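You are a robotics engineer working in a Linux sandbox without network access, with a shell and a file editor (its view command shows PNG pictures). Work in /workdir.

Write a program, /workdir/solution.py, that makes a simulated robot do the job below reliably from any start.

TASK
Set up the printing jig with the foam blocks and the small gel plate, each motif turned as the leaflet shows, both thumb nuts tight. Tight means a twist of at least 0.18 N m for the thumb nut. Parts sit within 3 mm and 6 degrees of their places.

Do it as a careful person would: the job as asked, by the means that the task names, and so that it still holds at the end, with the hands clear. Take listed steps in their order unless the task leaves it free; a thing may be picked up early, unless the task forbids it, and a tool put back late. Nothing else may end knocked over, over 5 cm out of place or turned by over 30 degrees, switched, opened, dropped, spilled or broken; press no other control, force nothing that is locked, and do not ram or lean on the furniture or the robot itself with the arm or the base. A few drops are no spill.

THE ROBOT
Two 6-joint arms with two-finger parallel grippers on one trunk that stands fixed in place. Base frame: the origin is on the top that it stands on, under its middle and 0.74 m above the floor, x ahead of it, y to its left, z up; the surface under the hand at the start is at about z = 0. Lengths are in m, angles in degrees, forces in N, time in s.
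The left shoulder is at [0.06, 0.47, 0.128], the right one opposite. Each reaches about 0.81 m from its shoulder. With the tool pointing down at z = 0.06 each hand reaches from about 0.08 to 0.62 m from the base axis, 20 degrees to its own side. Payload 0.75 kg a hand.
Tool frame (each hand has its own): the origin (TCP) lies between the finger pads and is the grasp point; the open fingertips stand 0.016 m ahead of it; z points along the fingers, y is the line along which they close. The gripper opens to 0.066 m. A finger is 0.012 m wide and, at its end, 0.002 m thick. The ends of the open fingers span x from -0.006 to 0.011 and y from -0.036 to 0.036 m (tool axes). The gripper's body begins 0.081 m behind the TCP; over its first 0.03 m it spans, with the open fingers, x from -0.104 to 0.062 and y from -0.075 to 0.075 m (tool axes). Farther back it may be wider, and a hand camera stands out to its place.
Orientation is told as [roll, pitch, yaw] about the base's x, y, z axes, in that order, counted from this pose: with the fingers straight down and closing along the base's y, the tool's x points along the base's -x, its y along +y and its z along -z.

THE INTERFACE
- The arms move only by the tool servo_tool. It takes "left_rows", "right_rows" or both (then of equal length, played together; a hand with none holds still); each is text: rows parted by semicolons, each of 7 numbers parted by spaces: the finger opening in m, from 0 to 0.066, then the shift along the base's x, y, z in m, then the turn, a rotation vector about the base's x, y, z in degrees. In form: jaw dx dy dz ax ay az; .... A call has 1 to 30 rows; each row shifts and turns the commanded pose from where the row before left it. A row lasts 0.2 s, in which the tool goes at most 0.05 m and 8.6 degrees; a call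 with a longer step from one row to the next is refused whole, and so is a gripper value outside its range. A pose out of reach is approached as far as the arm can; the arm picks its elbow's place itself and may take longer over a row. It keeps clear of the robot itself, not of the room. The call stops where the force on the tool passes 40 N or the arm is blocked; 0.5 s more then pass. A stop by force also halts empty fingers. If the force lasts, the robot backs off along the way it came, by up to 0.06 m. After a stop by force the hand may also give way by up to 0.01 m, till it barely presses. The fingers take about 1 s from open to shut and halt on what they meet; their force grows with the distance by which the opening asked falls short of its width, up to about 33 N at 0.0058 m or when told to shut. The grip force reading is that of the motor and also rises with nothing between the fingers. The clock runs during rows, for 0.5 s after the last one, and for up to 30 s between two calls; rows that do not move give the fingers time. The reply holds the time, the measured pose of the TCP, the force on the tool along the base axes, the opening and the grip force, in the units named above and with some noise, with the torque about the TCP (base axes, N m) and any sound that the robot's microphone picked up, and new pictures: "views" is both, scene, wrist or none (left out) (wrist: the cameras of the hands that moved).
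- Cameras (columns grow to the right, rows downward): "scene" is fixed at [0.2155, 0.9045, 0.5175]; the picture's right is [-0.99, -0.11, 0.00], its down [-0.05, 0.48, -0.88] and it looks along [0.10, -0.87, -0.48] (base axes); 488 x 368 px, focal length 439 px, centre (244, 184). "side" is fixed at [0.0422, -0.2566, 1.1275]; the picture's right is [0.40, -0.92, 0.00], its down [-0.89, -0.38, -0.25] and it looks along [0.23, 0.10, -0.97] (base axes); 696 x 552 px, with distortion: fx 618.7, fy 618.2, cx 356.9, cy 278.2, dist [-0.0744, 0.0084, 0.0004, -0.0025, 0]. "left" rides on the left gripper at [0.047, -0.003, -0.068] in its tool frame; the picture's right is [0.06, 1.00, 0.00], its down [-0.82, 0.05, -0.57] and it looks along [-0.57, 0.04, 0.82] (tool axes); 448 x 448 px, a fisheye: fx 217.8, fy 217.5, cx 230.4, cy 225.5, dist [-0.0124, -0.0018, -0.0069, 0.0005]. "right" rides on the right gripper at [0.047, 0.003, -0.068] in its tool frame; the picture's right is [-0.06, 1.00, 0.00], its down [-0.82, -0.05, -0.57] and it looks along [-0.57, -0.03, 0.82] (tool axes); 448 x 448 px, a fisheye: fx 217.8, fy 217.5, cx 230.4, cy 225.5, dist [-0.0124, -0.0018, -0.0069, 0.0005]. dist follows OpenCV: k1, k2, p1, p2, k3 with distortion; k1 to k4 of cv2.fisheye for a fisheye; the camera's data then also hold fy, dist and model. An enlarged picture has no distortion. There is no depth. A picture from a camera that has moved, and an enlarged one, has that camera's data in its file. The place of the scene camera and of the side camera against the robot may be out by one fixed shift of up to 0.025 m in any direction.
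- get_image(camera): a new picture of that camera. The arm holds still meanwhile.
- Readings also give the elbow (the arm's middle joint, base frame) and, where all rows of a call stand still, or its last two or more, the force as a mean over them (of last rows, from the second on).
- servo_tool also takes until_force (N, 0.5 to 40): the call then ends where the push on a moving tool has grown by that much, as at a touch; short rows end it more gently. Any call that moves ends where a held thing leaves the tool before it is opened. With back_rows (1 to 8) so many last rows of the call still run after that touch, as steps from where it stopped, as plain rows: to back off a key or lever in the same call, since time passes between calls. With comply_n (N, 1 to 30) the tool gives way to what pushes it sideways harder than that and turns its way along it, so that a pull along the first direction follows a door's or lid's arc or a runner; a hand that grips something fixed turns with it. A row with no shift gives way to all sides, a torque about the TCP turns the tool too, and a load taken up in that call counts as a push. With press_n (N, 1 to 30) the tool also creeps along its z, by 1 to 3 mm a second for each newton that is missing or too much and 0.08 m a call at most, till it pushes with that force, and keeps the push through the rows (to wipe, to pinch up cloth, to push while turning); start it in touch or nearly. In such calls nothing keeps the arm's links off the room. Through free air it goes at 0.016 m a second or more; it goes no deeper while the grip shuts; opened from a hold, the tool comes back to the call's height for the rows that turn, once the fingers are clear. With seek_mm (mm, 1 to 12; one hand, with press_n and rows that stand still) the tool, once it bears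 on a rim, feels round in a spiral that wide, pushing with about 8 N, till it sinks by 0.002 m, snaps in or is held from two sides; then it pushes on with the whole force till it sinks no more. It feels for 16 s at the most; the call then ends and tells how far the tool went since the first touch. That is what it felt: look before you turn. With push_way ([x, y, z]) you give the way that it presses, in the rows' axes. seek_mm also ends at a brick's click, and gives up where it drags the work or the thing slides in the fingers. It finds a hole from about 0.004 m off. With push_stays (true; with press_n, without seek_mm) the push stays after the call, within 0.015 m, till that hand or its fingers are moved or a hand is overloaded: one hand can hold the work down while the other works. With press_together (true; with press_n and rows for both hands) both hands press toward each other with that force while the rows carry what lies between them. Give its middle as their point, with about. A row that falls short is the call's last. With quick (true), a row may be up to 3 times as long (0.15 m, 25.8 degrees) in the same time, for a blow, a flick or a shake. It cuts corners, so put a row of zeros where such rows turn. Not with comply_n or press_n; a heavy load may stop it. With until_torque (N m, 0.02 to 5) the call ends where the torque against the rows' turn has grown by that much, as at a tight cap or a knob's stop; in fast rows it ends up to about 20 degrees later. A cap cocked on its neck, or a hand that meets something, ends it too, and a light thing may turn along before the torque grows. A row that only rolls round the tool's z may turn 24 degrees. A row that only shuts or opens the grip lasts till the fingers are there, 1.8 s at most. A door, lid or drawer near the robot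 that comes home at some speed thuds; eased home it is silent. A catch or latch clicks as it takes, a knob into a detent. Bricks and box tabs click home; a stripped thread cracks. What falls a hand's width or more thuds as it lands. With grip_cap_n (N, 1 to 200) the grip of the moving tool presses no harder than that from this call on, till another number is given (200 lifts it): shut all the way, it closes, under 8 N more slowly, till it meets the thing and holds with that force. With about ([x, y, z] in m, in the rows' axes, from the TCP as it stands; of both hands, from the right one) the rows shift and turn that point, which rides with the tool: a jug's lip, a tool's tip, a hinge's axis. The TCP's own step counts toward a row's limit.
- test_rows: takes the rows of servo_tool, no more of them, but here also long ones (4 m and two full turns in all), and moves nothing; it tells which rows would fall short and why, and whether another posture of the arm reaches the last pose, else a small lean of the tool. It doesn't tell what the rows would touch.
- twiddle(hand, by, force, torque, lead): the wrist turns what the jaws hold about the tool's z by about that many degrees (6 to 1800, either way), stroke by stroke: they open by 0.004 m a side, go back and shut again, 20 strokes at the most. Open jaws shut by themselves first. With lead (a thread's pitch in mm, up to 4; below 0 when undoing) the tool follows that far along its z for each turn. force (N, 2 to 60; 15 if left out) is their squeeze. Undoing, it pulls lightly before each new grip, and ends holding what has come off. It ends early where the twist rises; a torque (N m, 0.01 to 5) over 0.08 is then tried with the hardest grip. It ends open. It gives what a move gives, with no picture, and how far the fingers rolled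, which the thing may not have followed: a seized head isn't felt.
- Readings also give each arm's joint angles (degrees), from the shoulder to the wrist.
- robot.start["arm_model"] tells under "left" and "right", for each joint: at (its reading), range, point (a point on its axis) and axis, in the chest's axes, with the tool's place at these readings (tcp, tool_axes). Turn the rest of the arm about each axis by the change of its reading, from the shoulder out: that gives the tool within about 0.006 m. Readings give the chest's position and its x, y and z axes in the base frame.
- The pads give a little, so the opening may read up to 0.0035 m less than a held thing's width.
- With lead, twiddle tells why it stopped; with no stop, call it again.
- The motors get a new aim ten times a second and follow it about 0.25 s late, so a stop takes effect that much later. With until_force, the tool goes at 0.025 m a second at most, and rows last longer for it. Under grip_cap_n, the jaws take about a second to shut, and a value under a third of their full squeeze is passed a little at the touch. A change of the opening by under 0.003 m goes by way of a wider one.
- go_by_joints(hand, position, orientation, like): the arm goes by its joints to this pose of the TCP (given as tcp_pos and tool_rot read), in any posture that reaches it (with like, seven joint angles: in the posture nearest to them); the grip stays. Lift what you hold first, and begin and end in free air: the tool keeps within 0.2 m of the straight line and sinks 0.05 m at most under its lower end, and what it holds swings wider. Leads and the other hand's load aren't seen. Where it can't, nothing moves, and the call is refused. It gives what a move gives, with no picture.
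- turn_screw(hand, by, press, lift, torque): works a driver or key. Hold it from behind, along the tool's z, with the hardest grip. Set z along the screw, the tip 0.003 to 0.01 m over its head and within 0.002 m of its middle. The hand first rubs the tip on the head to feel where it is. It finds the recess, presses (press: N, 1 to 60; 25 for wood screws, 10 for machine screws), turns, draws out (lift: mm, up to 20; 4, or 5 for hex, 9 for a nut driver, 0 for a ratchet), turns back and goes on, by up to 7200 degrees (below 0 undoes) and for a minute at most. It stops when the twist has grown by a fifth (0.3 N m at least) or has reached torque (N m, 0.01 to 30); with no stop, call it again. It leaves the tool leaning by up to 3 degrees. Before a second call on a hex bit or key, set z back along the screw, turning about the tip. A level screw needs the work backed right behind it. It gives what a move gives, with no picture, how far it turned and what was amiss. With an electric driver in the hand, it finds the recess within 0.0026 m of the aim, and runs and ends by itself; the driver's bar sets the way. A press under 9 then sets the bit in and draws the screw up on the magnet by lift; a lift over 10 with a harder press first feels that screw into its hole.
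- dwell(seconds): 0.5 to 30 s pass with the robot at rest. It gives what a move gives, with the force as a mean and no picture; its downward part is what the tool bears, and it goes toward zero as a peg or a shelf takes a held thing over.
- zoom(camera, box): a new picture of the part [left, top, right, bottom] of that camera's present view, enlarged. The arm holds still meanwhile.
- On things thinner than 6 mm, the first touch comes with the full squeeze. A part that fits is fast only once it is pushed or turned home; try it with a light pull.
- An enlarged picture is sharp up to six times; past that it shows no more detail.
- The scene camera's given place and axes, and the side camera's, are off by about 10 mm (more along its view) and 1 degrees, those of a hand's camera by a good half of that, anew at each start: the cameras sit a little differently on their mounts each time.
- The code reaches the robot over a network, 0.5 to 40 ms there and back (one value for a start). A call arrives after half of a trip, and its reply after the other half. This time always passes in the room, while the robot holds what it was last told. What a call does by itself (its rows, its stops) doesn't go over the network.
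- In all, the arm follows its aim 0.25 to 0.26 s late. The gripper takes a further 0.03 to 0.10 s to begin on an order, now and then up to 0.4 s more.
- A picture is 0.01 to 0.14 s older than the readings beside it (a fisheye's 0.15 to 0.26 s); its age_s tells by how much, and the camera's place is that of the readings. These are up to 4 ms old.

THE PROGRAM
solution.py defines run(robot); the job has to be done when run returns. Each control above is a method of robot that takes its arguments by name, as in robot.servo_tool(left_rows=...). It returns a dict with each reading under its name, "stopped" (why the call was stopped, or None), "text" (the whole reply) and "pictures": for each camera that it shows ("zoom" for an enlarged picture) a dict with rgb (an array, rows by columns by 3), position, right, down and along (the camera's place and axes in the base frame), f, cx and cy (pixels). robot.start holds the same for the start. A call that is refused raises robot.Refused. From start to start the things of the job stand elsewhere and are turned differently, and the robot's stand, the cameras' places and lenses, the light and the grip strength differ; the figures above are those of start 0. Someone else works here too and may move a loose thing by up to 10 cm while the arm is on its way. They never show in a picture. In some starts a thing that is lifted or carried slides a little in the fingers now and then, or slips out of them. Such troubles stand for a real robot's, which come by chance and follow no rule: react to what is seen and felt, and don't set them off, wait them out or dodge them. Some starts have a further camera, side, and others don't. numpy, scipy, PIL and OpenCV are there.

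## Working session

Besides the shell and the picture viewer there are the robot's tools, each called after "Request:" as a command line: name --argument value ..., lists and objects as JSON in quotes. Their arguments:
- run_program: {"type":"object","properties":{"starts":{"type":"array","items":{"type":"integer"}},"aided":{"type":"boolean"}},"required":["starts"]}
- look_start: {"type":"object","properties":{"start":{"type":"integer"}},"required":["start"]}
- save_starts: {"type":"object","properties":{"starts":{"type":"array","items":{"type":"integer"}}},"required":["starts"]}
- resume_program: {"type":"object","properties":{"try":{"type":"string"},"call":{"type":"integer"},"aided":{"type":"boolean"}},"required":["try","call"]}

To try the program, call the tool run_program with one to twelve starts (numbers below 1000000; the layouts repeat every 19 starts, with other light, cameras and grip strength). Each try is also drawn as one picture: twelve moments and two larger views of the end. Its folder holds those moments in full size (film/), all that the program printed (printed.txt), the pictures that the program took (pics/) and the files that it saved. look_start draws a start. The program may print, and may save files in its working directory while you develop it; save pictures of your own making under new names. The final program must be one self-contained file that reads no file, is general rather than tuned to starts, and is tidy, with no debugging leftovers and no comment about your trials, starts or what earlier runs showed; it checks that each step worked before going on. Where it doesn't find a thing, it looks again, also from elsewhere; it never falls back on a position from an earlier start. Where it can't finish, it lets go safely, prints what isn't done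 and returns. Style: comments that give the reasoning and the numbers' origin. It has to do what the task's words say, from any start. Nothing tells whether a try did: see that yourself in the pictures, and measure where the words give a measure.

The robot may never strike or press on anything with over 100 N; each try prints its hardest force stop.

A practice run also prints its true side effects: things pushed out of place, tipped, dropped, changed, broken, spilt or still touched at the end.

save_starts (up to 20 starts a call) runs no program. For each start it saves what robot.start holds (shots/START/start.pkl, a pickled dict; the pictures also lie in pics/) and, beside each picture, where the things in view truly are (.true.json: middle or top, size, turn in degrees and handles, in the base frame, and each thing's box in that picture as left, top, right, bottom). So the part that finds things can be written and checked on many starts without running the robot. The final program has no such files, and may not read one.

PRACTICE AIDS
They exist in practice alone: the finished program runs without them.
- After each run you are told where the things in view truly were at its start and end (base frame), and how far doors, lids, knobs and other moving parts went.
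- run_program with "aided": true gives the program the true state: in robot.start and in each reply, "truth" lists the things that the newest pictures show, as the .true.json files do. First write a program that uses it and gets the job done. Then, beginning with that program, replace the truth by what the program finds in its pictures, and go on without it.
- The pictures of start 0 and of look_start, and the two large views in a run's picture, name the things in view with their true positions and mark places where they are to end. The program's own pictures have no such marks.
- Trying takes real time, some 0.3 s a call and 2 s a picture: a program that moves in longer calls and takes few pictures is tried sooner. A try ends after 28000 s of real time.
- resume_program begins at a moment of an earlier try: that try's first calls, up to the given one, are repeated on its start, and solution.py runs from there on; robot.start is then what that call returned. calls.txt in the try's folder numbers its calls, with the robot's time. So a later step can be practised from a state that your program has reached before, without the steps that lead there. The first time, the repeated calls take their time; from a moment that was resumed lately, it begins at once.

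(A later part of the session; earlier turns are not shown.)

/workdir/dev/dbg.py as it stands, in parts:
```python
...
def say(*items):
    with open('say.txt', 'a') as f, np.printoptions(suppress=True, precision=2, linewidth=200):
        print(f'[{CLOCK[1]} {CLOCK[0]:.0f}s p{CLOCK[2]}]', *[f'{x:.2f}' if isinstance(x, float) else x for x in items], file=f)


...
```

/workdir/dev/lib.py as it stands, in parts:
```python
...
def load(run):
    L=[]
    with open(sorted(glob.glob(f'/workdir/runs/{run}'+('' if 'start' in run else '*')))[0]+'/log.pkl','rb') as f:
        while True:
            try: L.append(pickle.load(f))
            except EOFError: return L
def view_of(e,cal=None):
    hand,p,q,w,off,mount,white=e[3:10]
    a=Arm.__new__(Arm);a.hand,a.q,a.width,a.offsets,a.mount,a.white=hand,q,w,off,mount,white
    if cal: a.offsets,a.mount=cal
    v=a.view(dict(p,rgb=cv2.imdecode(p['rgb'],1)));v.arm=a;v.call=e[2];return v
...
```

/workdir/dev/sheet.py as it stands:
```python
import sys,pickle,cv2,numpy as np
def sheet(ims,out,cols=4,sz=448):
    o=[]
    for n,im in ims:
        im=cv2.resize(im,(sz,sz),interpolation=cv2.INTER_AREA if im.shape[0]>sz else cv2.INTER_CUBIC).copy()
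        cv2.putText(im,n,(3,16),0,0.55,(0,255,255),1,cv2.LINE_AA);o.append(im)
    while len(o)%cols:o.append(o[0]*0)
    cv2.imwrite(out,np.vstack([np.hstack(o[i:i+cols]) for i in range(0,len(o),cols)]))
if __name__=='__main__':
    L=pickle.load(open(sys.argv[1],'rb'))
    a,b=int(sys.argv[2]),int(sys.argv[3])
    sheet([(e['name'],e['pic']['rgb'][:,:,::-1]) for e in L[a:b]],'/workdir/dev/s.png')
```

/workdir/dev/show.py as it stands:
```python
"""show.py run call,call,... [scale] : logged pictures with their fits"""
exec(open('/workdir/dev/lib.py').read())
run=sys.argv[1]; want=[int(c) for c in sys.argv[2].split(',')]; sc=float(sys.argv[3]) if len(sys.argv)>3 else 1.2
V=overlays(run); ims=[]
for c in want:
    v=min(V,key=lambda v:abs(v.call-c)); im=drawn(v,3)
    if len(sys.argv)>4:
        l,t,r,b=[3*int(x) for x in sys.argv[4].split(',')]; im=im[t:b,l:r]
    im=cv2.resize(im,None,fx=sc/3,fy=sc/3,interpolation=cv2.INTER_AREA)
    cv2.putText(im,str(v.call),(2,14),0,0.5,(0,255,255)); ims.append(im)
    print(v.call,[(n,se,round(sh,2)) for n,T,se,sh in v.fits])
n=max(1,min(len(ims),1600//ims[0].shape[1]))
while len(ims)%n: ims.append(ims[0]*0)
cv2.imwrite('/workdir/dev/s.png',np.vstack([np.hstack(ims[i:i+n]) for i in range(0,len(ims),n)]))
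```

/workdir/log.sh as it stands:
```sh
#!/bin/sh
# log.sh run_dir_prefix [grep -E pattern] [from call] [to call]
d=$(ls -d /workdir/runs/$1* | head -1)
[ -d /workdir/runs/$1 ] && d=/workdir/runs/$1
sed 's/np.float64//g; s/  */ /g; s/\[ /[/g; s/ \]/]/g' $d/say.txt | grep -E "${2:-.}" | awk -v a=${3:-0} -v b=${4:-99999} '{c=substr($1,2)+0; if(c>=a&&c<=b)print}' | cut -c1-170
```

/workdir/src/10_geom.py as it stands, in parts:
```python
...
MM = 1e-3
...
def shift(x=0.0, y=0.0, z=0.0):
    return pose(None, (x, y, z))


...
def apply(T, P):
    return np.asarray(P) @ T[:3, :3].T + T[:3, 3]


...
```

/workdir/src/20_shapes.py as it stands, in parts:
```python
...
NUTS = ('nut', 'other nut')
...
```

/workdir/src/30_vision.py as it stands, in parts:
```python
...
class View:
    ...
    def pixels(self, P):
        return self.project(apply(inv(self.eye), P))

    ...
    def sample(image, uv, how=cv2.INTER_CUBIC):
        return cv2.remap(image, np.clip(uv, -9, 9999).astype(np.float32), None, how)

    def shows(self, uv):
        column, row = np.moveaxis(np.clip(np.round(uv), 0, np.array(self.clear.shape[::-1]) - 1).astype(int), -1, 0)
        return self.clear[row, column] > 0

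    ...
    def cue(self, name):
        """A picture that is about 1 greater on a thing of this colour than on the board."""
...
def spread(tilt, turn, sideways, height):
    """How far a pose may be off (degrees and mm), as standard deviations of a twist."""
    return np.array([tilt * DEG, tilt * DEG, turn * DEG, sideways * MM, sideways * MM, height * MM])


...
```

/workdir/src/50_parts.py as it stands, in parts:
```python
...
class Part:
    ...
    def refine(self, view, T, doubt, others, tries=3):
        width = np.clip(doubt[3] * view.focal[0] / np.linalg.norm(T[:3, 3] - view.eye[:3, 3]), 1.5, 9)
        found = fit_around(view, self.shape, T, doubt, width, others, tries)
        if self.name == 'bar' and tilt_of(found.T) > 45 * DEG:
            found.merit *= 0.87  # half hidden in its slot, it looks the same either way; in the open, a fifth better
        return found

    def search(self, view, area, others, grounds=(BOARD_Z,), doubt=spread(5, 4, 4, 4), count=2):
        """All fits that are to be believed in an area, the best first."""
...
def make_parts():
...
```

```bash
cd /workdir && python3 - <<'E'
import glob,re
for d in sorted(glob.glob('runs/0[23][1389]_start*')):
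    try: L=open(d+'/say.txt').read().split('\n')
    except: continue
    # block placements
    last=None
    for i,l in enumerate(L):
        if ' at [' in l: last=l
        m=re.search(r'PLACED (\w+) \[(.*?)\] \[(.*?)\]',l)
        if m and m.group(1) not in('bar','gel','frame'):
            off=[float(x) for x in m.group(2).split()];rot=[float(x) for x in m.group(3).split()]
            nxt=L[i+1]
            z=float(re.search(r'-> \[(.*?)\]',last).group(1).split()[2]) if last else 0
            drop=float(last.split()[-1])
            if 'poke' in nxt or max(map(abs,rot))>4 or z>8 or off[2]>3:
                print(d[5:],l.split(']')[0],m.group(1),'z',z,'drop',drop,off,rot,'|',' '.join(nxt.split()[3:])[:70])
E
```

```text
028_start0 [88 216s p29 heart z 4.91 drop 7.5 [-4.32, 0.27, -0.16] [-0.65, -0.05, 0.36] | poke [-78.5 29.2 5.32] -> [-83.78 30.91 7.02]
028_start0 [134 295s p37 house z 8.74 drop 7.5 [-0.21, 0.69, -0.43] [1.15, -0.92, 0.06] | plan boat ('left', 90, -10, 8.5) 3.89 True
028_start10 [113 248s p35 house z 9.36 drop 7.5 [0.19, -0.37, -0.02] [0.16, -0.58, -0.23] | plan boat ('left', 180, -20, 13) 29.65 [160. -20. 20.]
028_start14 [112 244s p34 house z 9.57 drop 8.25 [-2.4, 0.48, -3.59] [0.02, 3.09, 0.32] | plan boat ('left', 270, 0, 8.5) 2.34 True
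028_start14 [130 273s p37 boat z -0.43 drop 0.0 [0.4, -3.31, -0.85] [1.4, 0.43, -0.05] | poke [-18.4 -71. 4.17] -> [-17.92 -79.68 2.15]
028_start14 [153 304s p41 moon z 9.53 drop 6.75 [-0.44, -0.05, 2.58] [2.46, 2.22, 0.09] | poke [-58.5 -51. 6.5] -> [-57.41 -50.67 11.67]
028_start16 [98 223s p32 fish z 4.3 drop 3.0 [-0.18, -2.91, 0.39] [2.99, -0.87, 1.07] | poke [-18.4 -30.9 4.85] -> [-18.49 -35.93 3.21]
028_start16 [104 231s p33 fish z 4.3 drop 3.0 [-1.32, 0.74, 0.51] [3.24, -2.42, 0.78] | poke [-18.4 -10.9 6.5] -> [-18.31 -9.03 13.65]
028_start16 [126 267s p36 house z 8.14 drop 6.75 [-0.96, 0.83, -1.1] [0.06, -0.43, 0.3] | plan boat ('left', 270, 10, 8.5) 3.61 True
028_start2 [119 244s p38 house z 5.92 drop 8.25 [-5.21, -0.54, -3.63] [-3.36, 1.15, 0.48] | poke [-78.5 -10.9 2.28] -> [-80.43 -10.53 7.59]
028_start2 [162 328s p45 moon z 9.1 drop 8.25 [-0.43, 1.17, 2.2] [5.28, -1.01, 0.48] | poke [-58.5 -51. 6.5] -> [-58.88 -49.69 12.55]
028_start3 [134 292s p38 house z 10.02 drop 7.5 [0.68, 0.44, -0.04] [0.28, 0.78, 0.28] | plan boat ('left', 90, 30, 5) 10.75 True
028_start5 [157 323s p42 moon z 8.46 drop 6.75 [0.77, 1.06, 1.69] [-0.97, -1.12, 0.01] | plan bar ('left', 270, 0, 5.5) 9.75 True
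028_start7 [116 248s p35 house z 5.67 drop 4.5 [-0.53, -0.22, 3.02] [2.78, 4.28, 0.58] | poke [-58.5 -10.9 6.5] -> [-56.45 -10.98 12.3 ]
028_start7 [137 289s p38 boat z 0.8 drop 1.5 [-3.45, 0.78, -0.57] [0.97, 0.68, 0.08] | poke [-38.4 -51. 5.16] -> [-41.33 -49.98 3.9 ]
028_start7 [160 321s p43 moon z 8.51 drop 6.75 [-0.23, 0.08, 2.62] [2.76, 0.99, 0.34] | poke [-58.5 -51. 6.5] -> [-56.67 -50.78 12.15]
029_start20 [135 283s p41 moon z 8.94 drop 7.5 [-0.62, -1.04, 4.07] [0.9, -2.34, -0.27] | poke [-58.5 -51. 6.5] -> [-56.75 -51.55 12.23]
029_start22 [116 264s p36 house z 9.32 drop 7.5 [-1.22, -1.55, 0.0] [1.03, 0.54, 0.95] | plan boat ('left', 90, 30, 5) 11.10 True
029_start23 [64 168s p26 tree z 8.39 drop 0.0 [-0.31, -0.97, 0.0] [0.0, 1.86, 0.04] | plan heart ('right', 180, 0, 8.5) 9.96 True
029_start25 [108 247s p34 house z 8.49 drop 6.0 [0.27, -0.17, 0.2] [-0.65, -1.04, -0.04] | plan boat ('left', 270, 10, 8.5) 3.61 True
029_start25 [138 299s p40 moon z 6.47 drop 6.0 [0.21, 1.2, 3.09] [0.79, 1.0, -0.2] | poke [-58.5 -51. 6.5] -> [-57.91 -48.7 11.95]
029_start27 [116 255s p36 house z 9.55 drop 7.5 [0.55, 0.52, -0.0] [1.52, -0.04, -0.13] | plan boat ('right', 270, 0, 8.5) 2.25 True
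029_start28 [109 247s p34 house z 6.68 drop 5.25 [-0.52, -0.14, -0.0] [8.05, 0.22, -0.19] | poke [-58.5 -10.9 6.5] -> [-57.39 -11.7 10.97]
029_start28 [144 310s p40 moon z 7.67 drop 7.5 [-0.05, 1.54, 2.18] [4.55, -1.04, -0.03] | poke [-58.5 -51. 6.5] -> [-59.81 -51.64 10.45]
029_start30 [108 258s p34 house z 8.43 drop 7.5 [-0.37, -1.86, 0.0] [2.27, -0.1, 0.07] | plan boat ('right', 90, 0, 8.5) 2.37 True
029_start30 [139 319s p40 moon z 8.74 drop 7.5 [-1.44, 0.14, 1.01] [2.72, -0.62, 0.29] | plan bar ('left', 90, -10, 5.5) 11.70 True
029_start34 [105 230s p34 house z 8.18 drop 7.5 [-0.98, 0.3, 0.0] [-1.22, 0.28, 0.14] | plan boat ('left', 90, 0, 8.5) 2.25 True
029_start34 [137 287s p40 moon z 9.07 drop 7.5 [-1.45, -0.92, 2.83] [-1.08, -1.11, -0.35] | plan bar ('left', 270, 0, 5.5) 9.75 True
029_start36 [109 252s p35 house z 7.6 drop 6.0 [0.46, 0.56, 2.52] [4.15, 5.07, 0.41] | poke [-58.5 -10.9 6.5] -> [-57.89 -9.84 12.44]
031_start38 [81 211s p28 heart z 4.54 drop 8.25 [-5.67, -0.17, -0.0] [-1.3, -0.07, -0.48] | poke [-78.5 29.2 5.47] -> [-83.57 29.84 7.94]
031_start38 [124 288s p37 house z 8.06 drop 6.0 [0.23, -0.08, 0.91] [0.89, 1.85, -0.0] | plan boat ('left', 90, -10, 8.5) 3.75 True
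031_start41 [66 176s p26 tree z 1.06 drop 0.0 [0.67, -0.4, 1.66] [2.65, -3.2, -0.13] | poke [-18.4 29.2 6.5] -> [-16.52 28.96 12.27]
031_start41 [117 269s p35 house z 9.44 drop 7.5 [-0.56, -2.14, 0.35] [1.07, 1.01, -0.04] | plan boat ('left', 90, 30, 5) 10.26 True
031_start41 [149 340s p41 moon z 10.71 drop 8.25 [-0.22, -0.24, 3.81] [4.16, -0.97, -0.34] | poke [-58.5 -51. 6.5] -> [-56.89 -53.53 12.42]
031_start42 [123 299s p37 house z 3.28 drop 6.75 [0.52, -3.79, 0.0] [1.31, -0.43, -0.14] | poke [-58.5 -30.9 5.05] -> [-60.43 -32.3 6.21]
031_start42 [163 372s p45 moon z 7.55 drop 7.5 [0.55, -0.22, 3.28] [4.48, -0.91, -0.34] | poke [-58.5 -51. 6.5] -> [-60.54 -50.86 11.57]
031_start50 [104 244s p34 house z 7.52 drop 6.75 [-1.87, -1.01, 1.41] [-0.89, -4.09, -0.38] | poke [-58.5 -10.9 6.5] -> [-59.63 -12.19 12.11]
031_start51 [109 253s p34 house z 8.92 drop 8.25 [-0.33, 0.6, 2.9] [2.88, 5.65, 1.3] | poke [-58.5 -10.9 6.5] -> [-58.15 -9.56 12. ]
031_start51 [150 325s p42 moon z 8.41 drop 6.75 [-0.05, 0.15, 3.7] [-3.13, -2.55, 0.34] | poke [-58.5 -51. 6.5] -> [-56.4 -50.33 12.29]
031_start52 [108 248s p35 house z 10.01 drop 7.5 [-0.41, 0.42, 0.0] [-0.95, 0.27, -0.95] | plan boat ('left', 270, 0, 8.5) 2.30 True
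031_start54 [140 312s p40 moon z 8.47 drop 6.0 [-0.18, 0.61, 0.84] [-0.16, 0.77, 0.03] | plan bar ('left', 270, 0, 5.5) 9.75 True
031_start55 [89 226s p32 fish z -0.05 drop 0.0 [-14.72, -2.63, 0.0] [0.64, 0.09, -8.42] | poke [-38.4 -10.9 5.55] -> [-46.16 -9.24 6.08]
031_start55 [95 238s p33 fish z -0.05 drop 0.0 [-1.02, -4.34, 0.11] [-0.0, 1.69, -3.82] | poke [-18.4 -30.9 5.63] -> [-18.11 -32.35 5.87]
031_start56 [140 318s p41 moon z 8.95 drop 9.0 [-1.58, 0.57, 1.88] [4.51, -0.19, 1.16] | poke [-58.5 -51. 6.5] -> [-56.92 -51.05 11.38]
033_start57 [83 208s p29 heart z 5.99 drop 8.25 [-4.17, 0.19, 0.25] [-1.38, -0.07, 0.41] | poke [-78.5 29.2 5.73] -> [-83.05 29.4 7.85]
033_start57 [159 347s p44 moon z 1.74 drop 4.5 [-3.92, 1.25, 0.33] [-0.43, -0.31, -0.07] | poke [-78.5 -51. 5.72] -> [-79.43 -49.74 8.73]
033_start59 [79 190s p29 heart z 3.95 drop 7.5 [-5.1, -0.4, 0.82] [0.69, 0.11, 0.11] | poke [-78.5 29.2 6.36] -> [-79.32 31.36 7.58]
033_start59 [118 254s p36 house z 8.35 drop 6.75 [-0.31, 0.84, 0.69] [2.19, 0.16, 0.46] | plan boat ('left', 270, 0, 8.5) 3.39 True
033_start60 [141 324s p40 moon z 9.33 drop 7.5 [-0.73, 0.93, 5.39] [-6.42, -0.0, 0.19] | poke [-58.5 -51. 6.5] -> [-57.47 -53.83 16.06]
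033_start60 [150 337s p41 moon z 9.33 drop 7.5 [-0.49, 0.64, 6.55] [-14.62, -1.71, -0.53] | poke [-58.5 -51. 6.5] -> [-55.17 -53.19 15.83]
033_start60 [159 350s p42 moon z 9.33 drop 7.5 [-0.91, 1.91, 5.06] [-17.51, -1.25, 0.79] | poke [-58.5 -51. 6.5] -> [-55.32 -52.29 14.96]
033_start61 [118 283s p37 house z 5.34 drop 8.25 [0.65, -4.2, 0.0] [1.17, -0.12, -0.49] | poke [-58.5 -30.9 5.09] -> [-60.22 -32.24 7.78]
033_start70 [137 288s p40 moon z 9.44 drop 6.75 [0.12, -0.18, 3.16] [-0.79, -2.65, 0.0] | poke [-58.5 -51. 6.5] -> [-57.64 -50.03 12.45]
```

```bash
cd /workdir && python3 - <<'E'
import glob,re,collections
import numpy as np
H=collections.defaultdict(list);B=[]
for d in sorted(glob.glob('runs/0[23][139]_start*')):
    try: L=open(d+'/say.txt').read().split('\n')
    except: continue
    name=None
    for i,l in enumerate(L):
        m=re.search(r'PLACED (\w+) \[(.*?)\] \[(.*?)\]',l)
        if m:
            name=m.group(1)
            if name in('bar','gel','frame'): B.append((name,d[5:],m.group(2),m.group(3),'poke' in L[i+1]))
        m=re.search(r'poke \[(.*?)\] -> \[(.*?)\]',l)
        if m:
            a,b=[np.array([float(x) for x in g.split()]) for g in m.groups()]
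            if a[2] in (4.5,6,6.5,2): H[name if name in('bar','gel','frame') else 'block'].append(round(b[2]-a[2]-6,1))
for k,v in H.items(): print(k,sorted(v))
for n in ('bar','gel','frame'):
    A=np.array([[float(x) for x in (b[2]+' '+b[3]).split()] for b in B if b[0]==n])
    np.set_printoptions(suppress=True,precision=1,linewidth=200)
    print(n,len(A));print(np.percentile(A,[0,5,25,50,75,95,100],axis=0))
    print([b[1:] for b in B if b[0]==n and (not b[4]) == (n!='frame')])
E
```

```text
block [np.float64(-2.1), np.float64(-1.5), np.float64(-1.1), np.float64(-0.9), np.float64(-0.6), np.float64(-0.5), np.float64(-0.4), np.float64(-0.3), np.float64(-0.2), np.float64(-0.2), np.float64(-0.1), np.float64(-0.1), np.float64(-0.1), np.float64(2.5), np.float64(3.3), np.float64(3.6)]
bar [np.float64(-5.5), np.float64(-4.5), np.float64(-3.4), np.float64(-2.1), np.float64(-1.9), np.float64(-1.7), np.float64(-1.4), np.float64(-1.1), np.float64(-1.1), np.float64(-1.1), np.float64(-0.9), np.float64(-0.9), np.float64(-0.8), np.float64(-0.8), np.float64(-0.8), np.float64(-0.7), np.float64(-0.7), np.float64(-0.7), np.float64(-0.7), np.float64(-0.6), np.float64(-0.6), np.float64(-0.5), np.float64(-0.5), np.float64(-0.4), np.float64(-0.4), np.float64(-0.3), np.float64(-0.3), np.float64(-0.3), np.float64(-0.3), np.float64(-0.3), np.float64(-0.3), np.float64(-0.3), np.float64(-0.3), np.float64(-0.3), np.float64(-0.2), np.float64(-0.2), np.float64(-0.2), np.float64(-0.2), np.float64(-0.2), np.float64(-0.1), np.float64(-0.1), np.float64(-0.1), np.float64(0.0), np.float64(0.0), np.float64(-0.0), np.float64(0.1), np.float64(0.2), np.float64(0.2), np.float64(0.2), np.float64(0.2), np.float64(0.3), np.float64(0.3), np.float64(0.3), np.float64(0.3), np.float64(0.3), np.float64(0.4), np.float64(0.5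), np.float64(0.5), np.float64(0.5), np.float64(0.5), np.float64(0.7), np.float64(0.7), np.float64(0.7), np.float64(0.9), np.float64(0.9), np.float64(1.0), np.float64(1.0), np.float64(1.2)]
gel [np.float64(-2.1), np.float64(-1.9), np.float64(-1.6), np.float64(-1.5), np.float64(-1.5), np.float64(-1.5), np.float64(-1.4), np.float64(-1.3), np.float64(-1.2), np.float64(-1.2), np.float64(-1.2), np.float64(-1.1), np.float64(-1.0), np.float64(-1.0), np.float64(-1.0), np.float64(-0.9), np.float64(-0.8), np.float64(-0.8), np.float64(-0.8), np.float64(-0.7), np.float64(-0.7), np.float64(-0.7), np.float64(-0.7), np.float64(-0.6), np.float64(-0.6), np.float64(-0.6), np.float64(-0.6), np.float64(-0.5), np.float64(-0.5), np.float64(-0.5), np.float64(-0.5), np.float64(-0.4), np.float64(-0.4), np.float64(-0.4), np.float64(-0.4), np.float64(-0.3), np.float64(-0.3), np.float64(-0.2), np.float64(-0.2), np.float64(-0.2), np.float64(-0.2), np.float64(-0.2), np.float64(-0.1), np.float64(-0.1), np.float64(-0.1), np.float64(-0.1), np.float64(-0.0), np.float64(0.0), np.float64(-0.0), np.float64(0.1), np.float64(0.1), np.float64(0.1), np.float64(0.2), np.float64(0.3), np.float64(0.3), np.float64(0.3), np.float64(0.3), np.float64(0.4), np.float64(0.4), np.float64(0.4), np.float64(0.4), np.float64(0.6), np.float64(0.6), np.float64(0.7), np.float64(0.7), np.float64(0.8), np.float64(0.9), np.float64(1.1), np.float64(1.5), np.float64(7.6)]
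frame [np.float64(4.3), np.float64(4.9), np.float64(13.1)]
bar 36
[[ -1.   -3.8   0.  -10.2  -1.6  -2. ]
 [ -0.7  -2.2   0.7  -8.7  -0.7  -0.6]
 [ -0.2  -0.8   1.4  -4.9  -0.2  -0.2]
 [  0.   -0.1   3.3   0.7   0.1  -0. ]
 [  0.6   1.3   6.9   3.    0.5   0.4]
 [  1.8   2.3  15.    8.9   1.    0.7]
 [  3.3   3.   17.7   9.4   1.8   0.9]]
[('033_start57', ' 0.17 -1.62 17.38', ' 0.69 -0.17  0.12', False), ('033_start59', ' 0.6  -3.81 17.68', '0.99 0.13 0.35', False)]
gel 35
[[-0.3 -1.8  0.  -2.  -2.6 -0.4]
 [-0.2 -1.3 -0.  -1.1 -1.7 -0.3]
 [-0.  -0.4 -0.  -0.5 -0.8 -0.1]
 [ 0.2 -0.1  0.  -0.1 -0.2  0.1]
 [ 0.3  0.5  0.   0.7  0.9  0.2]
 [ 0.6  1.3  1.   4.4  2.5  0.4]
 [ 0.8  1.7  4.3  5.2  4.1  0.6]]
[]
frame 33
[[-1.9 -1.7  0.  -0.9 -0.7 -0.5]
 [-1.4 -1.2 -0.  -0.5 -0.4 -0.4]
 [-0.6 -0.6  0.3 -0.1 -0.  -0.1]
 [-0.1  0.1  0.9  0.1  0.2  0. ]
 [ 0.2  0.5  1.3  0.3  0.4  0.1]
 [ 1.   1.2  1.9  0.5  0.7  0.5]
 [ 1.8  1.8  8.8  0.7  4.8  0.7]]
[('029_start22', '-0.3   1.82  8.83', ' 0.06  4.76 -0.48', True)]
```

```bash
cd /workdir && ./log.sh 033_start60 '.' 330 790 | grep -v ' turn ' | cut -c1-200
```

```text
[330 666s p69] hold nut 35 0.67 [-0.23 0.49 -0.01] [0.11 -0. 0.] tip in part [2.86 1.79 -6.42] w 23.30
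[330 666s p69] doubt jig 367 0.63
[330 666s p69] stud 3 0.77 [-1.39 -0.68 0.]
[331 667s p69] settle [-0.5 0.9 0.01]
[332 668s p69] settle [-0.42 0.93 -0.1]
[333 669s p69] settle [0.05 -0.12 -0.9]
[340 677s p69] ON STUD -0.70 0 [-4.29 1.01 10.57] [-4.47 1.45 4.98] [-2.25 0.22 5.01]
[341 678s p69] pull 0.33 w 23.30
[344 682s p69] screw ('right', 0, -25, 8) 116
[346 687s p70] doubt jig 349 0.69
[346 687s p70] NUT 45 0.66 [-1.07 0.42 5.36] [-0.57 -0.07] expected 5.69
[349 691s p70] settle [0.63 0.61 1.92]
[351 694s p70] grip [-2.86 1.65 -4.43] width 23.50
[360 707s p71] NUT 45 0.71 [-1.2 0.56 4.91] [-0.51 -0.26] expected 5.04
[364 713s p71] grip [0.11 1.53 -1.14] width 23.60
[373 726s p72] NUT 47 0.62 [-0.99 0.17 5.07] [-0.55 -0.44] expected 4.59
[377 732s p72] grip [-0.16 1.74 0.4] width 24.00
[386 745s p73] NUT 45 0.59 [-1.01 0.24 4.82] [-0.52 -0.2] expected 4.75
[389 749s p73] settle [0.69 -0.09 2.87]
[390 750s p73] settle [-0.2 -0.78 -2.51]
[391 751s p73] settle [2. 1.23 4.45]
[392 752s p73] grip [3.27 2.23 3.32] width 36.80
[394 754s p73] SETBACK stroke the fingers did not close on the nut
[398 758s p74] doubt jig 303 0.70
[398 758s p74] NUT 45 0.59 [-0.92 0.2 4.89] [-0.49 -0.33] expected 4.82
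[402 764s p74] grip [0.74 1.54 5.55] width 24.10
[411 777s p75] doubt jig 293 0.68
[411 777s p75] NUT 47 0.64 [-1.11 0.29 4.26] [-0.55 -0.4] expected 4.57
[414 781s p75] settle [0.98 0.79 1.24]
[415 782s p75] settle [-2.25 -0.45 0.66]
[416 783s p75] settle [-0.94 0.53 2.25]
[418 785s p75] grip [-1.03 1.82 -0.16] width 23.70
[427 798s p76] doubt jig 281 0.69
[427 798s p76] NUT 47 0.61 [-0.96 0.28 3.97] [-0.59 -0.32] expected 3.94
[430 803s p76] settle [0.17 0.09 1.98]
[432 805s p76] grip [-0.72 1.79 -0.21] width 23.70
[441 819s p77] doubt jig 274 0.69
[441 819s p77] NUT 47 0.65 [-1.12 0.57 3.34] [-0.59 -0.17] expected 3.65
[444 823s p77] settle [0.27 -0.28 -5.03]
[445 824s p77] settle [0.12 1.44 2.04]
[447 826s p77] grip [-0.18 1.39 0.15] width 23.90
[457 840s p78] doubt jig 280 0.69
[457 840s p78] NUT 47 0.62 [-0.95 0.4 3.19] [-0.43 -0.5] expected 3.02
[460 844s p78] settle [0.25 1.32 3.65]
[462 847s p78] grip [-1.65 1.36 -2.61] width 23.90
[471 860s p79] doubt jig 285 0.69
[471 860s p79] NUT 45 0.62 [-0.97 0.29 3.15] [-0.48 -0.28] expected 2.87
[474 864s p79] settle [1.07 0.67 2.25]
[475 865s p79] settle [0.42 0.24 9.03]
[477 867s p79] grip [-0.65 1.45 0.6] width 23.60
[486 881s p80] doubt jig 270 0.69
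[486 881s p80] NUT 47 0.62 [-1.04 0.33 2.54] [-0.5 -0.3] expected 2.83
[490 886s p80] grip [0.31 1.79 0.29] width 23.80
[499 899s p81] doubt jig 255 0.68
[499 899s p81] NUT 47 0.61 [-0.93 0.34 2.4] [-0.57 -0.42] expected 2.21
[503 904s p81] grip [-0.86 1.77 -0.83] width 23.90
[512 918s p82] doubt jig 251 0.64
[512 918s p82] NUT 48 0.60 [-1.03 0.48 1.91] [-0.56 -0.15] expected 2.08
[515 922s p82] settle [-0.8 -0.53 -3.15]
[516 923s p82] settle [-0.29 0.56 -3.86]
[517 924s p82] settle [-1.71 -0.37 0.94]
[519 926s p82] grip [-0.23 1.9 0.29] width 23.90
[528 939s p83] doubt jig 254 0.67
[528 939s p83] NUT 47 0.57 [-0.91 0.13 1.92] [-0.51 -0.37] expected 1.58
[532 945s p83] grip [0.43 1.4 0.4] width 24.30
[541 958s p84] doubt jig 252 0.69
[541 958s p84] NUT 47 0.55 [-0.83 0.2 1.65] [-0.55 -0.35] expected 1.60
[544 962s p84] settle [-1.28 -1.01 -4.59]
[546 964s p84] grip [-0.07 1.55 1.06] width 23.70
[555 977s p85] doubt jig 235 0.64
[555 977s p85] NUT 48 0.59 [-1. 0.31 1.13] [-0.55 -0.34] expected 1.33
[558 981s p85] settle [-0.96 -1.45 -3.57]
[559 982s p85] settle [0.36 0.14 -2.18]
[560 983s p85] settle [1.2 1.03 4.8]
[562 986s p85] grip [0.48 1.3 -0.9] width 23.70
[571 999s p86] doubt jig 295 0.70
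[571 999s p86] NUT 44 0.65 [-1.11 0.34 0.93] [-0.54 -0.32] expected 0.80
[575 1005s p86] grip [0.34 1.6 -0.08] width 23.80
[584 1018s p87] doubt jig 227 0.69
[584 1018s p87] NUT 44 0.65 [-1.02 0.52 0.36] [-0.55 -0.15] expected 0.61
[588 1023s p87] grip [-1.28 0.95 -2.08] width 23.60
[598 1038s p88] doubt jig 243 0.65
[598 1038s p88] NUT 44 0.60 [-0.91 0.08 0.43] [-0.52 -0.41] expected 0.04
[601 1042s p88] settle [-0.7 -0.54 2.78]
[602 1043s p88] settle [-2.45 -2.09 -3.29]
[604 1045s p88] grip [-0.62 2.24 0.61] width 23.70
[613 1058s p89] doubt jig 267 0.68
[613 1058s p89] NUT 44 0.59 [-0.85 0.24 0.17] [-0.5 -0.24] expected 0.11
[616 1062s p89] settle [0.14 0.19 5.16]
[617 1063s p89] settle [-0.61 -1.23 -4.2]
[618 1064s p89] settle [-0.62 0.41 -2.43]
[619 1065s p89] grip [-2.83 -0.92 -4.03] width 36.60
[621 1067s p89] SETBACK stroke the fingers did not close on the nut
[625 1071s p90] doubt jig 234 0.64
[625 1071s p90] NUT 44 0.57 [-0.86 0.22 0.16] [-0.55 -0.36] expected 0.17
[629 1076s p90] grip [-0.53 1.25 1.12] width 23.70
[638 1089s p91] doubt jig 201 0.66
[638 1089s p91] NUT 44 0.62 [-0.96 0.25 -0.29] [-0.57 -0.36] expected 0.00
[642 1095s p91] grip [-0.09 1.99 2.44] width 23.90
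[649 1104s p92] NUT 44 0.71 [0.07 0.39 -1.17] [-0.1 0.33] expected 0.00
[649 1104s p92] plan other nut ('right', 0, 0, 8) 3.50 True
[651 1110s p93] doubt other nut 44 0.60
[653 1113s p94] spot other nut 1 (array([306.86, -524.44, 20.81]), 0, 1, (0.68))
[653 1113s p94] plan other nut ('right', 0, 0, 8) 3.50 True
[655 1117s p95] doubt other nut 44 0.61
[657 1120s p96] spot other nut 1 (array([306.79, -524.89, 20.92]), 0, 1, (0.67))
[657 1120s p96] plan other nut ('right', 0, 0, 8) 3.50 True
[659 1124s p97] doubt other nut 44 0.58
[661 1127s p98] spot other nut 0 []
[663 1134s p99] spot other nut 1 (array([305.11, -523.6 , 19.01]), 0, 4, (0.73))
[663 1134s p99] plan other nut ('right', 0, 0, 8) 3.50 True
[665 1144s p100] doubt other nut 44 0.61
[667 1146s p101] spot other nut 0 []
[669 1154s p102] spot other nut 1 (array([304.55, -522.97, 19.44]), 0, 4, (0.75))
[669 1154s p102] plan other nut ('right', 0, 0, 8) 3.50 True
[671 1163s p103] doubt other nut 44 0.53
[673 1166s p104] spot other nut 0 []
[675 1173s p105] spot other nut 1 (array([305.24, -523.73, 19.37]), 0, 4, (0.73))
[675 1173s p105] plan other nut ('right', 0, 0, 8) 3.50 True
[677 1182s p106] doubt other nut 44 0.64
[679 1185s p107] spot other nut 0 []
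[681 1192s p108] spot other nut 1 (array([305.16, -523.39, 19.08]), 0, 4, (0.75))
[681 1192s p108] SETBACK the other nut does not stay where it is seen
[681 1192s p108] plan other nut ('right', 30, 0, 8) 8.50 True
[684 1203s p109] doubt other nut 44 0.52
[686 1206s p110] spot other nut 1 (array([306.88, -524.58, 21.06]), 0, 1, (0.67))
[686 1206s p110] plan other nut ('right', 30, 0, 8) 8.50 True
[688 1211s p111] doubt other nut 44 0.58
[690 1214s p112] spot other nut 0 []
[692 1222s p113] spot other nut 1 (array([304.57, -523.2 , 19.71]), 0, 4, (0.73))
[692 1222s p113] plan other nut ('right', 30, 0, 8) 8.50 True
[695 1233s p114] doubt other nut 44 0.55
[697 1236s p115] spot other nut 1 (array([307.16, -524.63, 20.79]), 0, 1, (0.67))
[697 1236s p115] plan other nut ('right', 30, 0, 8) 8.50 True
[699 1241s p116] doubt other nut 44 0.55
[701 1244s p117] spot other nut 1 (array([307.07, -524.66, 21.12]), 0, 1, (0.65))
[701 1244s p117] plan other nut ('right', 30, 0, 8) 8.50 True
[703 1249s p118] doubt other nut 44 0.52
[705 1252s p119] spot other nut 0 []
[707 1260s p120] spot other nut 1 (array([305.13, -523.5 , 18.86]), 0, 4, (0.71))
[707 1260s p120] plan other nut ('right', 30, 0, 8) 8.50 True
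[710 1271s p121] doubt other nut 44 0.57
[712 1274s p122] spot other nut 0 []
[714 1281s p123] spot other nut 1 (array([304.54, -522.96, 19.77]), 0, 5, (0.71))
[714 1281s p123] SETBACK the other nut does not stay where it is seen
[714 1281s p123] plan other nut ('right', 60, 0, 8) 13.50 True
[717 1293s p124] doubt other nut 44 0.64
[717 1293s p124] seen other nut [-2.9 -3.83 -0.] [2.9 -2.92 -1.57] tilt 0.00 z 17.87 0.04
[719 1297s p124] settle [1.27 -0.16 -1.15]
[721 1299s p124] grip [-0.3 0.19 0.93] width 24.30
[724 1306s p125] hold other nut 31 0.68 [0.09 -0.1 -0.05] [0.85 1.29 -1.86] tip in part [-0.7 -1.03 -7.07] w 24.30
[724 1306s p125] stud 27 0.54 [0.06 0.35 -0.01]
[726 1308s p126] hold other nut 31 0.64 [0.3 0.05 -0.05] [0.18 0.21 -0.46] tip in part [-0.87 -1.28 -6.61] w 24.30
[726 1308s p126] stud 27 0.75 [-0.39 0.95 0.01]
[727 1311s p126] settle [0.73 -1.02 0.61]
[728 1312s p126] settle [1.02 -0.58 0.2]
[729 1312s p126] settle [0.76 0.23 -0.18]
[778 1353s p126] ON STUD -0.70 0 [-0.72 -0.8 10.03] [-0.48 -0.77 7.83] [-2.36 -1.76 5.44]
[779 1354s p126] pull 4.24 w 23.70
[782 1358s p126] screw ('left', 0, 0, 8) 332
[785 1368s p127] NUT 44 0.76 [-0.61 -0.6 6.04] [-0.05 -0.07] expected 5.79
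[788 1373s p127] settle [1.25 -0.18 1.19]
[790 1375s p127] grip [0.17 1.16 -0.58] width 24.20
```

```bash
cd /workdir && cat > dev/t24.py <<'E'
exec(open('/workdir/dev/lib.py').read())
for d in sorted(glob.glob('runs/033_start*'))+sorted(glob.glob('runs/031_start*')):
    run=d[5:];v=None;out=[]
    for e in load(run):
        if e[0]=='picture': last=e;v=None
        f=None
        if e[0]=='locate' and e[3]=='bar' and e[5]: f=e[5]
        if e[0]=='search' and e[3]=='bar' and e[2]>50 and e[6]>0.6 and e[5]>48: f=e[4:7]
        if f:
            v=v or view_of(last)
            T=f[0]
            P=apply(T,[(0,y*MM,0) for y in range(-50,51,5)])
            uv=v.pixels(P)[None];ok=v.shows(uv)
            li=v.sample(v.light,uv,1)[ok];ch=v.sample(np.linalg.norm(v.chroma,axis=2),uv,1)[ok];w=v.sample(v.cue('wood'),uv,1)[ok]
            if ok.sum(): out.append('%d%s:%d/%.2f L%.2f c%.3f w%.2f'%(e[2],e[0][0],f[1],f[2],np.median(li),np.median(ch),np.median(w)))
    print(run,' | '.join(out[:14]))
E
python3 dev/t24.py
```

```text
033_start57 169s:122/0.64 L0.41 c0.101 w1.01 | 173s:122/0.62 L0.44 c0.101 w1.01 | 176s:102/0.70 L0.33 c0.073 w0.74 | 176s:106/0.67 L0.33 c0.073 w0.74 | 176l:102/0.70 L0.33 c0.073 w0.74 | 182l:106/0.64 L0.35 c0.074 w0.74 | 185s:107/0.70 L0.31 c0.093 w0.94 | 185s:106/0.70 L0.36 c0.093 w0.93 | 185l:107/0.70 L0.31 c0.093 w0.94 | 187s:60/0.82 L0.32 c0.073 w0.74 | 187s:106/0.74 L0.33 c0.074 w0.74 | 188s:60/0.82 L0.32 c0.070 w0.71 | 188s:106/0.73 L0.33 c0.071 w0.72 | 188l:106/0.73 L0.33 c0.071 w0.72
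033_start58 82s:53/0.70 L0.75 c0.099 w0.99 | 143s:119/0.79 L0.41 c0.035 w-0.33 | 143s:118/0.72 L0.41 c0.035 w-0.32 | 145s:87/0.87 L0.34 c0.029 w-0.27 | 145l:87/0.87 L0.34 c0.029 w-0.27 | 148s:106/0.87 L0.28 c0.023 w-0.22 | 148l:106/0.87 L0.28 c0.023 w-0.22 | 159s:106/0.84 L0.28 c0.019 w-0.16 | 159s:106/0.85 L0.29 c0.020 w-0.18 | 159l:106/0.85 L0.29 c0.020 w-0.18
033_start59 51s:61/0.86 L0.22 c0.030 w-0.28 | 103s:70/0.76 L0.46 c0.031 w-0.29 | 138s:81/0.87 L0.35 c0.035 w-0.33 | 154s:106/0.85 L0.31 c0.024 w-0.23 | 154l:106/0.85 L0.31 c0.025 w-0.23 | 167s:82/0.71 L0.37 c0.019 w-0.17 | 167s:106/0.67 L0.39 c0.019 w-0.17 | 167l:106/0.67 L0.39 c0.019 w-0.17 | 170s:74/0.80 L0.31 c0.023 w-0.23 | 170l:74/0.80 L0.31 c0.023 w-0.23 | 172s:62/0.82 L0.25 c0.023 w-0.21 | 172s:77/0.69 L0.25 c0.022 w-0.19 | 173s:59/0.86 L0.25 c0.019 w-0.18 | 173s:69/0.82 L0.25 c0.020 w-0.18
033_start60 164s:106/0.84 L0.39 c0.036 w-0.34 | 164l:106/0.84 L0.39 c0.036 w-0.34 | 177s:90/0.74 L0.25 c0.016 w-0.15 | 177s:104/0.82 L0.25 c0.017 w-0.15 | 177s:106/0.63 L0.28 c0.015 w-0.14 | 177l:106/0.82 L0.25 c0.016 w-0.15
033_start61 104s:85/0.68 L0.41 c0.034 w-0.33 | 160s:106/0.86 L0.34 c0.027 w-0.25 | 160l:106/0.86 L0.34 c0.027 w-0.25 | 171s:122/0.86 L0.21 c0.015 w-0.10 | 171s:122/0.84 L0.21 c0.012 w-0.09 | 171l:122/0.86 L0.21 c0.015 w-0.10 | 185s:110/0.67 L0.34 c0.021 w-0.20 | 185l:110/0.68 L0.34 c0.021 w-0.20
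033_start62 65s:122/0.86 L0.33 c0.022 w-0.18 | 156s:122/0.86 L0.28 c0.027 w-0.22 | 156l:122/0.86 L0.28 c0.027 w-0.22 | 168s:95/0.83 L0.24 c0.010 w-0.04 | 168l:96/0.82 L0.24 c0.010 w-0.03
033_start63 140s:122/0.85 L0.29 c0.027 w-0.25 | 140l:122/0.85 L0.29 c0.027 w-0.25 | 151s:118/0.67 L0.26 c0.019 w-0.17 | 151s:106/0.62 L0.27 c0.019 w-0.15 | 151l:118/0.67 L0.26 c0.019 w-0.17
033_start64 83s:73/0.85 L0.25 c0.022 w-0.20 | 151s:122/0.85 L0.26 c0.016 w-0.13 | 151l:122/0.85 L0.26 c0.016 w-0.13 | 164s:55/0.82 L0.32 c0.017 w-0.14 | 164s:62/0.86 L0.32 c0.022 w-0.20 | 164s:84/0.63 L0.32 c0.021 w-0.12 | 164l:88/0.76 L0.32 c0.023 w-0.20
033_start69 65s:119/0.82 L0.37 c0.015 w-0.13 | 140s:106/0.84 L0.26 c0.011 w-0.06 | 140s:106/0.83 L0.26 c0.012 w-0.06 | 140l:106/0.84 L0.26 c0.011 w-0.06 | 151s:76/0.84 L0.28 c0.012 w-0.06 | 151l:78/0.83 L0.28 c0.013 w-0.04
033_start70 142s:106/0.77 L0.30 c0.037 w-0.34 | 142l:106/0.78 L0.30 c0.037 w-0.34 | 153s:80/0.81 L0.21 c0.015 w-0.14 | 153s:112/0.75 L0.21 c0.016 w-0.14 | 153l:112/0.75 L0.21 c0.016 w-0.14
033_start74 141s:106/0.85 L0.28 c0.032 w-0.30 | 141l:106/0.85 L0.28 c0.032 w-0.30 | 152s:106/0.79 L0.22 c0.019 w-0.17 | 152s:106/0.66 L0.23 c0.020 w-0.16 | 152l:106/0.79 L0.22 c0.019 w-0.17
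033_start75 140s:106/0.85 L0.23 c0.015 w-0.12 | 140l:106/0.85 L0.23 c0.015 w-0.12 | 151s:109/0.72 L0.26 c0.012 w-0.09 | 151s:106/0.68 L0.26 c0.013 w-0.09 | 151l:122/0.71 L0.26 c0.013 w-0.10
031_start38 164s:59/0.76 L0.39 c0.100 w1.01 | 183s:122/0.87 L0.44 c0.043 w-0.42 | 185l:106/0.86 L0.30 c0.032 w-0.31 | 199l:106/0.81 L0.23 c0.032 w-0.30 | 211s:96/0.69 L0.22 c0.025 w-0.23 | 211s:99/0.66 L0.21 c0.025 w-0.22 | 211l:120/0.65 L0.21 c0.024 w-0.22
031_start41 154l:122/0.81 L0.36 c0.037 w-0.35 | 163s:122/0.80 L0.27 c0.021 w-0.19 | 163s:122/0.73 L0.28 c0.021 w-0.20 | 163s:122/0.68 L0.28 c0.022 w-0.20 | 166l:122/0.72 L0.31 c0.026 w-0.24 | 174l:122/0.68 L0.24 c0.022 w-0.22 | 176s:122/0.68 L0.27 c0.025 w-0.24 | 176s:122/0.67 L0.31 c0.024 w-0.21 | 176l:122/0.68 L0.27 c0.025 w-0.24 | 181l:122/0.74 L0.28 c0.023 w-0.21 | 190l:122/0.71 L0.31 c0.028 w-0.26 | 198s:122/0.78 L0.23 c0.024 w-0.22 | 198s:122/0.69 L0.25 c0.022 w-0.21 | 198s:122/0.64 L0.28 c0.020 w-0.18
031_start42 53s:106/0.87 L0.45 c0.060 w-0.60 | 53s:101/0.69 L0.05 c0.175 w-1.60 | 53s:118/0.87 L0.46 c0.061 w-0.60 | 53s:114/0.65 L0.63 c0.063 w-0.63 | 108s:79/0.86 L0.44 c0.031 w-0.30 | 168l:106/0.86 L0.29 c0.032 w-0.29 | 180l:106/0.85 L0.18 c0.012 w-0.06 | 193l:84/0.81 L0.28 c0.020 w-0.18
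031_start43 65s:122/0.74 L0.37 c0.022 w-0.19 | 67s:71/0.85 L0.38 c0.022 w-0.17 | 147l:122/0.84 L0.28 c0.028 w-0.25 | 160l:59/0.86 L0.28 c0.013 w-0.07
031_start47 77s:103/0.62 L0.26 c0.032 w-0.29 | 137l:106/0.85 L0.29 c0.030 w-0.29 | 150l:85/0.71 L0.37 c0.018 w-0.16
031_start48 139s:122/0.84 L0.26 c0.027 w-0.23 | 139l:122/0.84 L0.26 c0.027 w-0.23 | 141l:106/0.84 L0.27 c0.025 w-0.22 | 152l:104/0.76 L0.24 c0.017 w-0.13
031_start50 63s:87/0.86 L0.35 c0.021 w-0.19 | 139l:106/0.82 L0.30 c0.017 w-0.16 | 150l:91/0.80 L0.32 c0.019 w-0.18
031_start51 155l:106/0.81 L0.28 c0.036 w-0.34 | 166l:99/0.75 L0.24 c0.012 w-0.10
031_start52 81s:91/0.86 L0.35 c0.033 w-0.29 | 110s:119/0.85 L0.37 c0.048 w-0.46 | 126s:83/0.76 L0.27 c0.025 w-0.23 | 140s:122/0.85 L0.23 c0.029 w-0.27 | 140l:122/0.85 L0.23 c0.029 w-0.27 | 142l:106/0.86 L0.27 c0.032 w-0.29 | 155l:101/0.75 L0.20 c0.019 w-0.17
031_start54 65s:75/0.86 L0.42 c0.030 w-0.29 | 128s:97/0.86 L0.32 c0.041 w-0.39 | 142l:106/0.86 L0.34 c0.036 w-0.35 | 155l:78/0.84 L0.23 c0.016 w-0.14
031_start55 81s:83/0.85 L0.31 c0.029 w-0.27 | 103s:78/0.86 L0.37 c0.023 w-0.19 | 152l:106/0.86 L0.33 c0.023 w-0.20 | 164l:89/0.75 L0.23 c0.014 w-0.09
031_start56 127s:51/0.82 L0.30 c0.038 w-0.36 | 145l:106/0.82 L0.26 c0.025 w-0.22 | 152l:106/0.85 L0.27 c0.023 w-0.21 | 163l:72/0.85 L0.25 c0.016 w-0.14
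```

```bash
cd /workdir && cat > dev/t25.py <<'E'
exec(open('/workdir/dev/lib.py').read())
P=make_parts();nut=P['nut']
real=[];fake=[]
for d in sorted(glob.glob('runs/033_start*')):
    run=d[5:];v=None;n=0
    for e in load(run):
        if e[0]=='picture': last=e;v=None
        if e[0]=='locate' and e[3] in NUTS and e[4][2,3]<0.03 and n<4:
            v=v or view_of(last);n+=1
            T=e[4]
            f=nut.refine(v,T,spread(4,3,3,3),[]);real.append((round(f.share,2),f.seen))
            for dx,dy in((20,0),(-20,0),(0,20),(0,-20),(35,0),(-35,0),(0,35),(0,-35)):
                f=nut.refine(v,shift(dx*MM,dy*MM)@T,spread(4,3,3,3),[])
                if f.seen>nut.least: fake.append((round(f.share,2),f.seen,round(np.linalg.norm((f.T-T)[:2,3])/MM)))
print(sorted(float(r[0]) for r in real));print([tuple(map(float,f)) for f in sorted(fake)[-25:]],len(fake),nut.least)
E
python3 dev/t25.py; python3 dev/show.py 033_start60 651,661 1.6
```

```text
[0.58, 0.6, 0.61, 0.64, 0.66, 0.71, 0.71, 0.73, 0.73, 0.76, 0.76, 0.77, 0.77, 0.78, 0.78, 0.78, 0.78, 0.8, 0.8, 0.81, 0.81, 0.81, 0.81, 0.82, 0.82, 0.83, 0.83, 0.83, 0.83, 0.83, 0.84, 0.84, 0.84, 0.85, 0.85, 0.86]
[(0.23, 44.0, 32.0), (0.23, 48.0, 20.0), (0.23, 51.0, 19.0), (0.24, 36.0, 20.0), (0.24, 44.0, 16.0), (0.24, 44.0, 19.0), (0.25, 44.0, 13.0), (0.25, 44.0, 16.0), (0.25, 44.0, 17.0), (0.25, 44.0, 36.0), (0.26, 44.0, 16.0), (0.26, 44.0, 17.0), (0.26, 44.0, 17.0), (0.26, 44.0, 18.0), (0.26, 44.0, 18.0), (0.26, 51.0, 18.0), (0.28, 44.0, 17.0), (0.29, 44.0, 34.0), (0.3, 44.0, 38.0), (0.31, 44.0, 15.0), (0.33, 44.0, 23.0), (0.33, 52.0, 15.0), (0.34, 46.0, 40.0), (0.34, 52.0, 14.0), (0.38, 44.0, 34.0)] 288 17.6
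651 []
661 []
```

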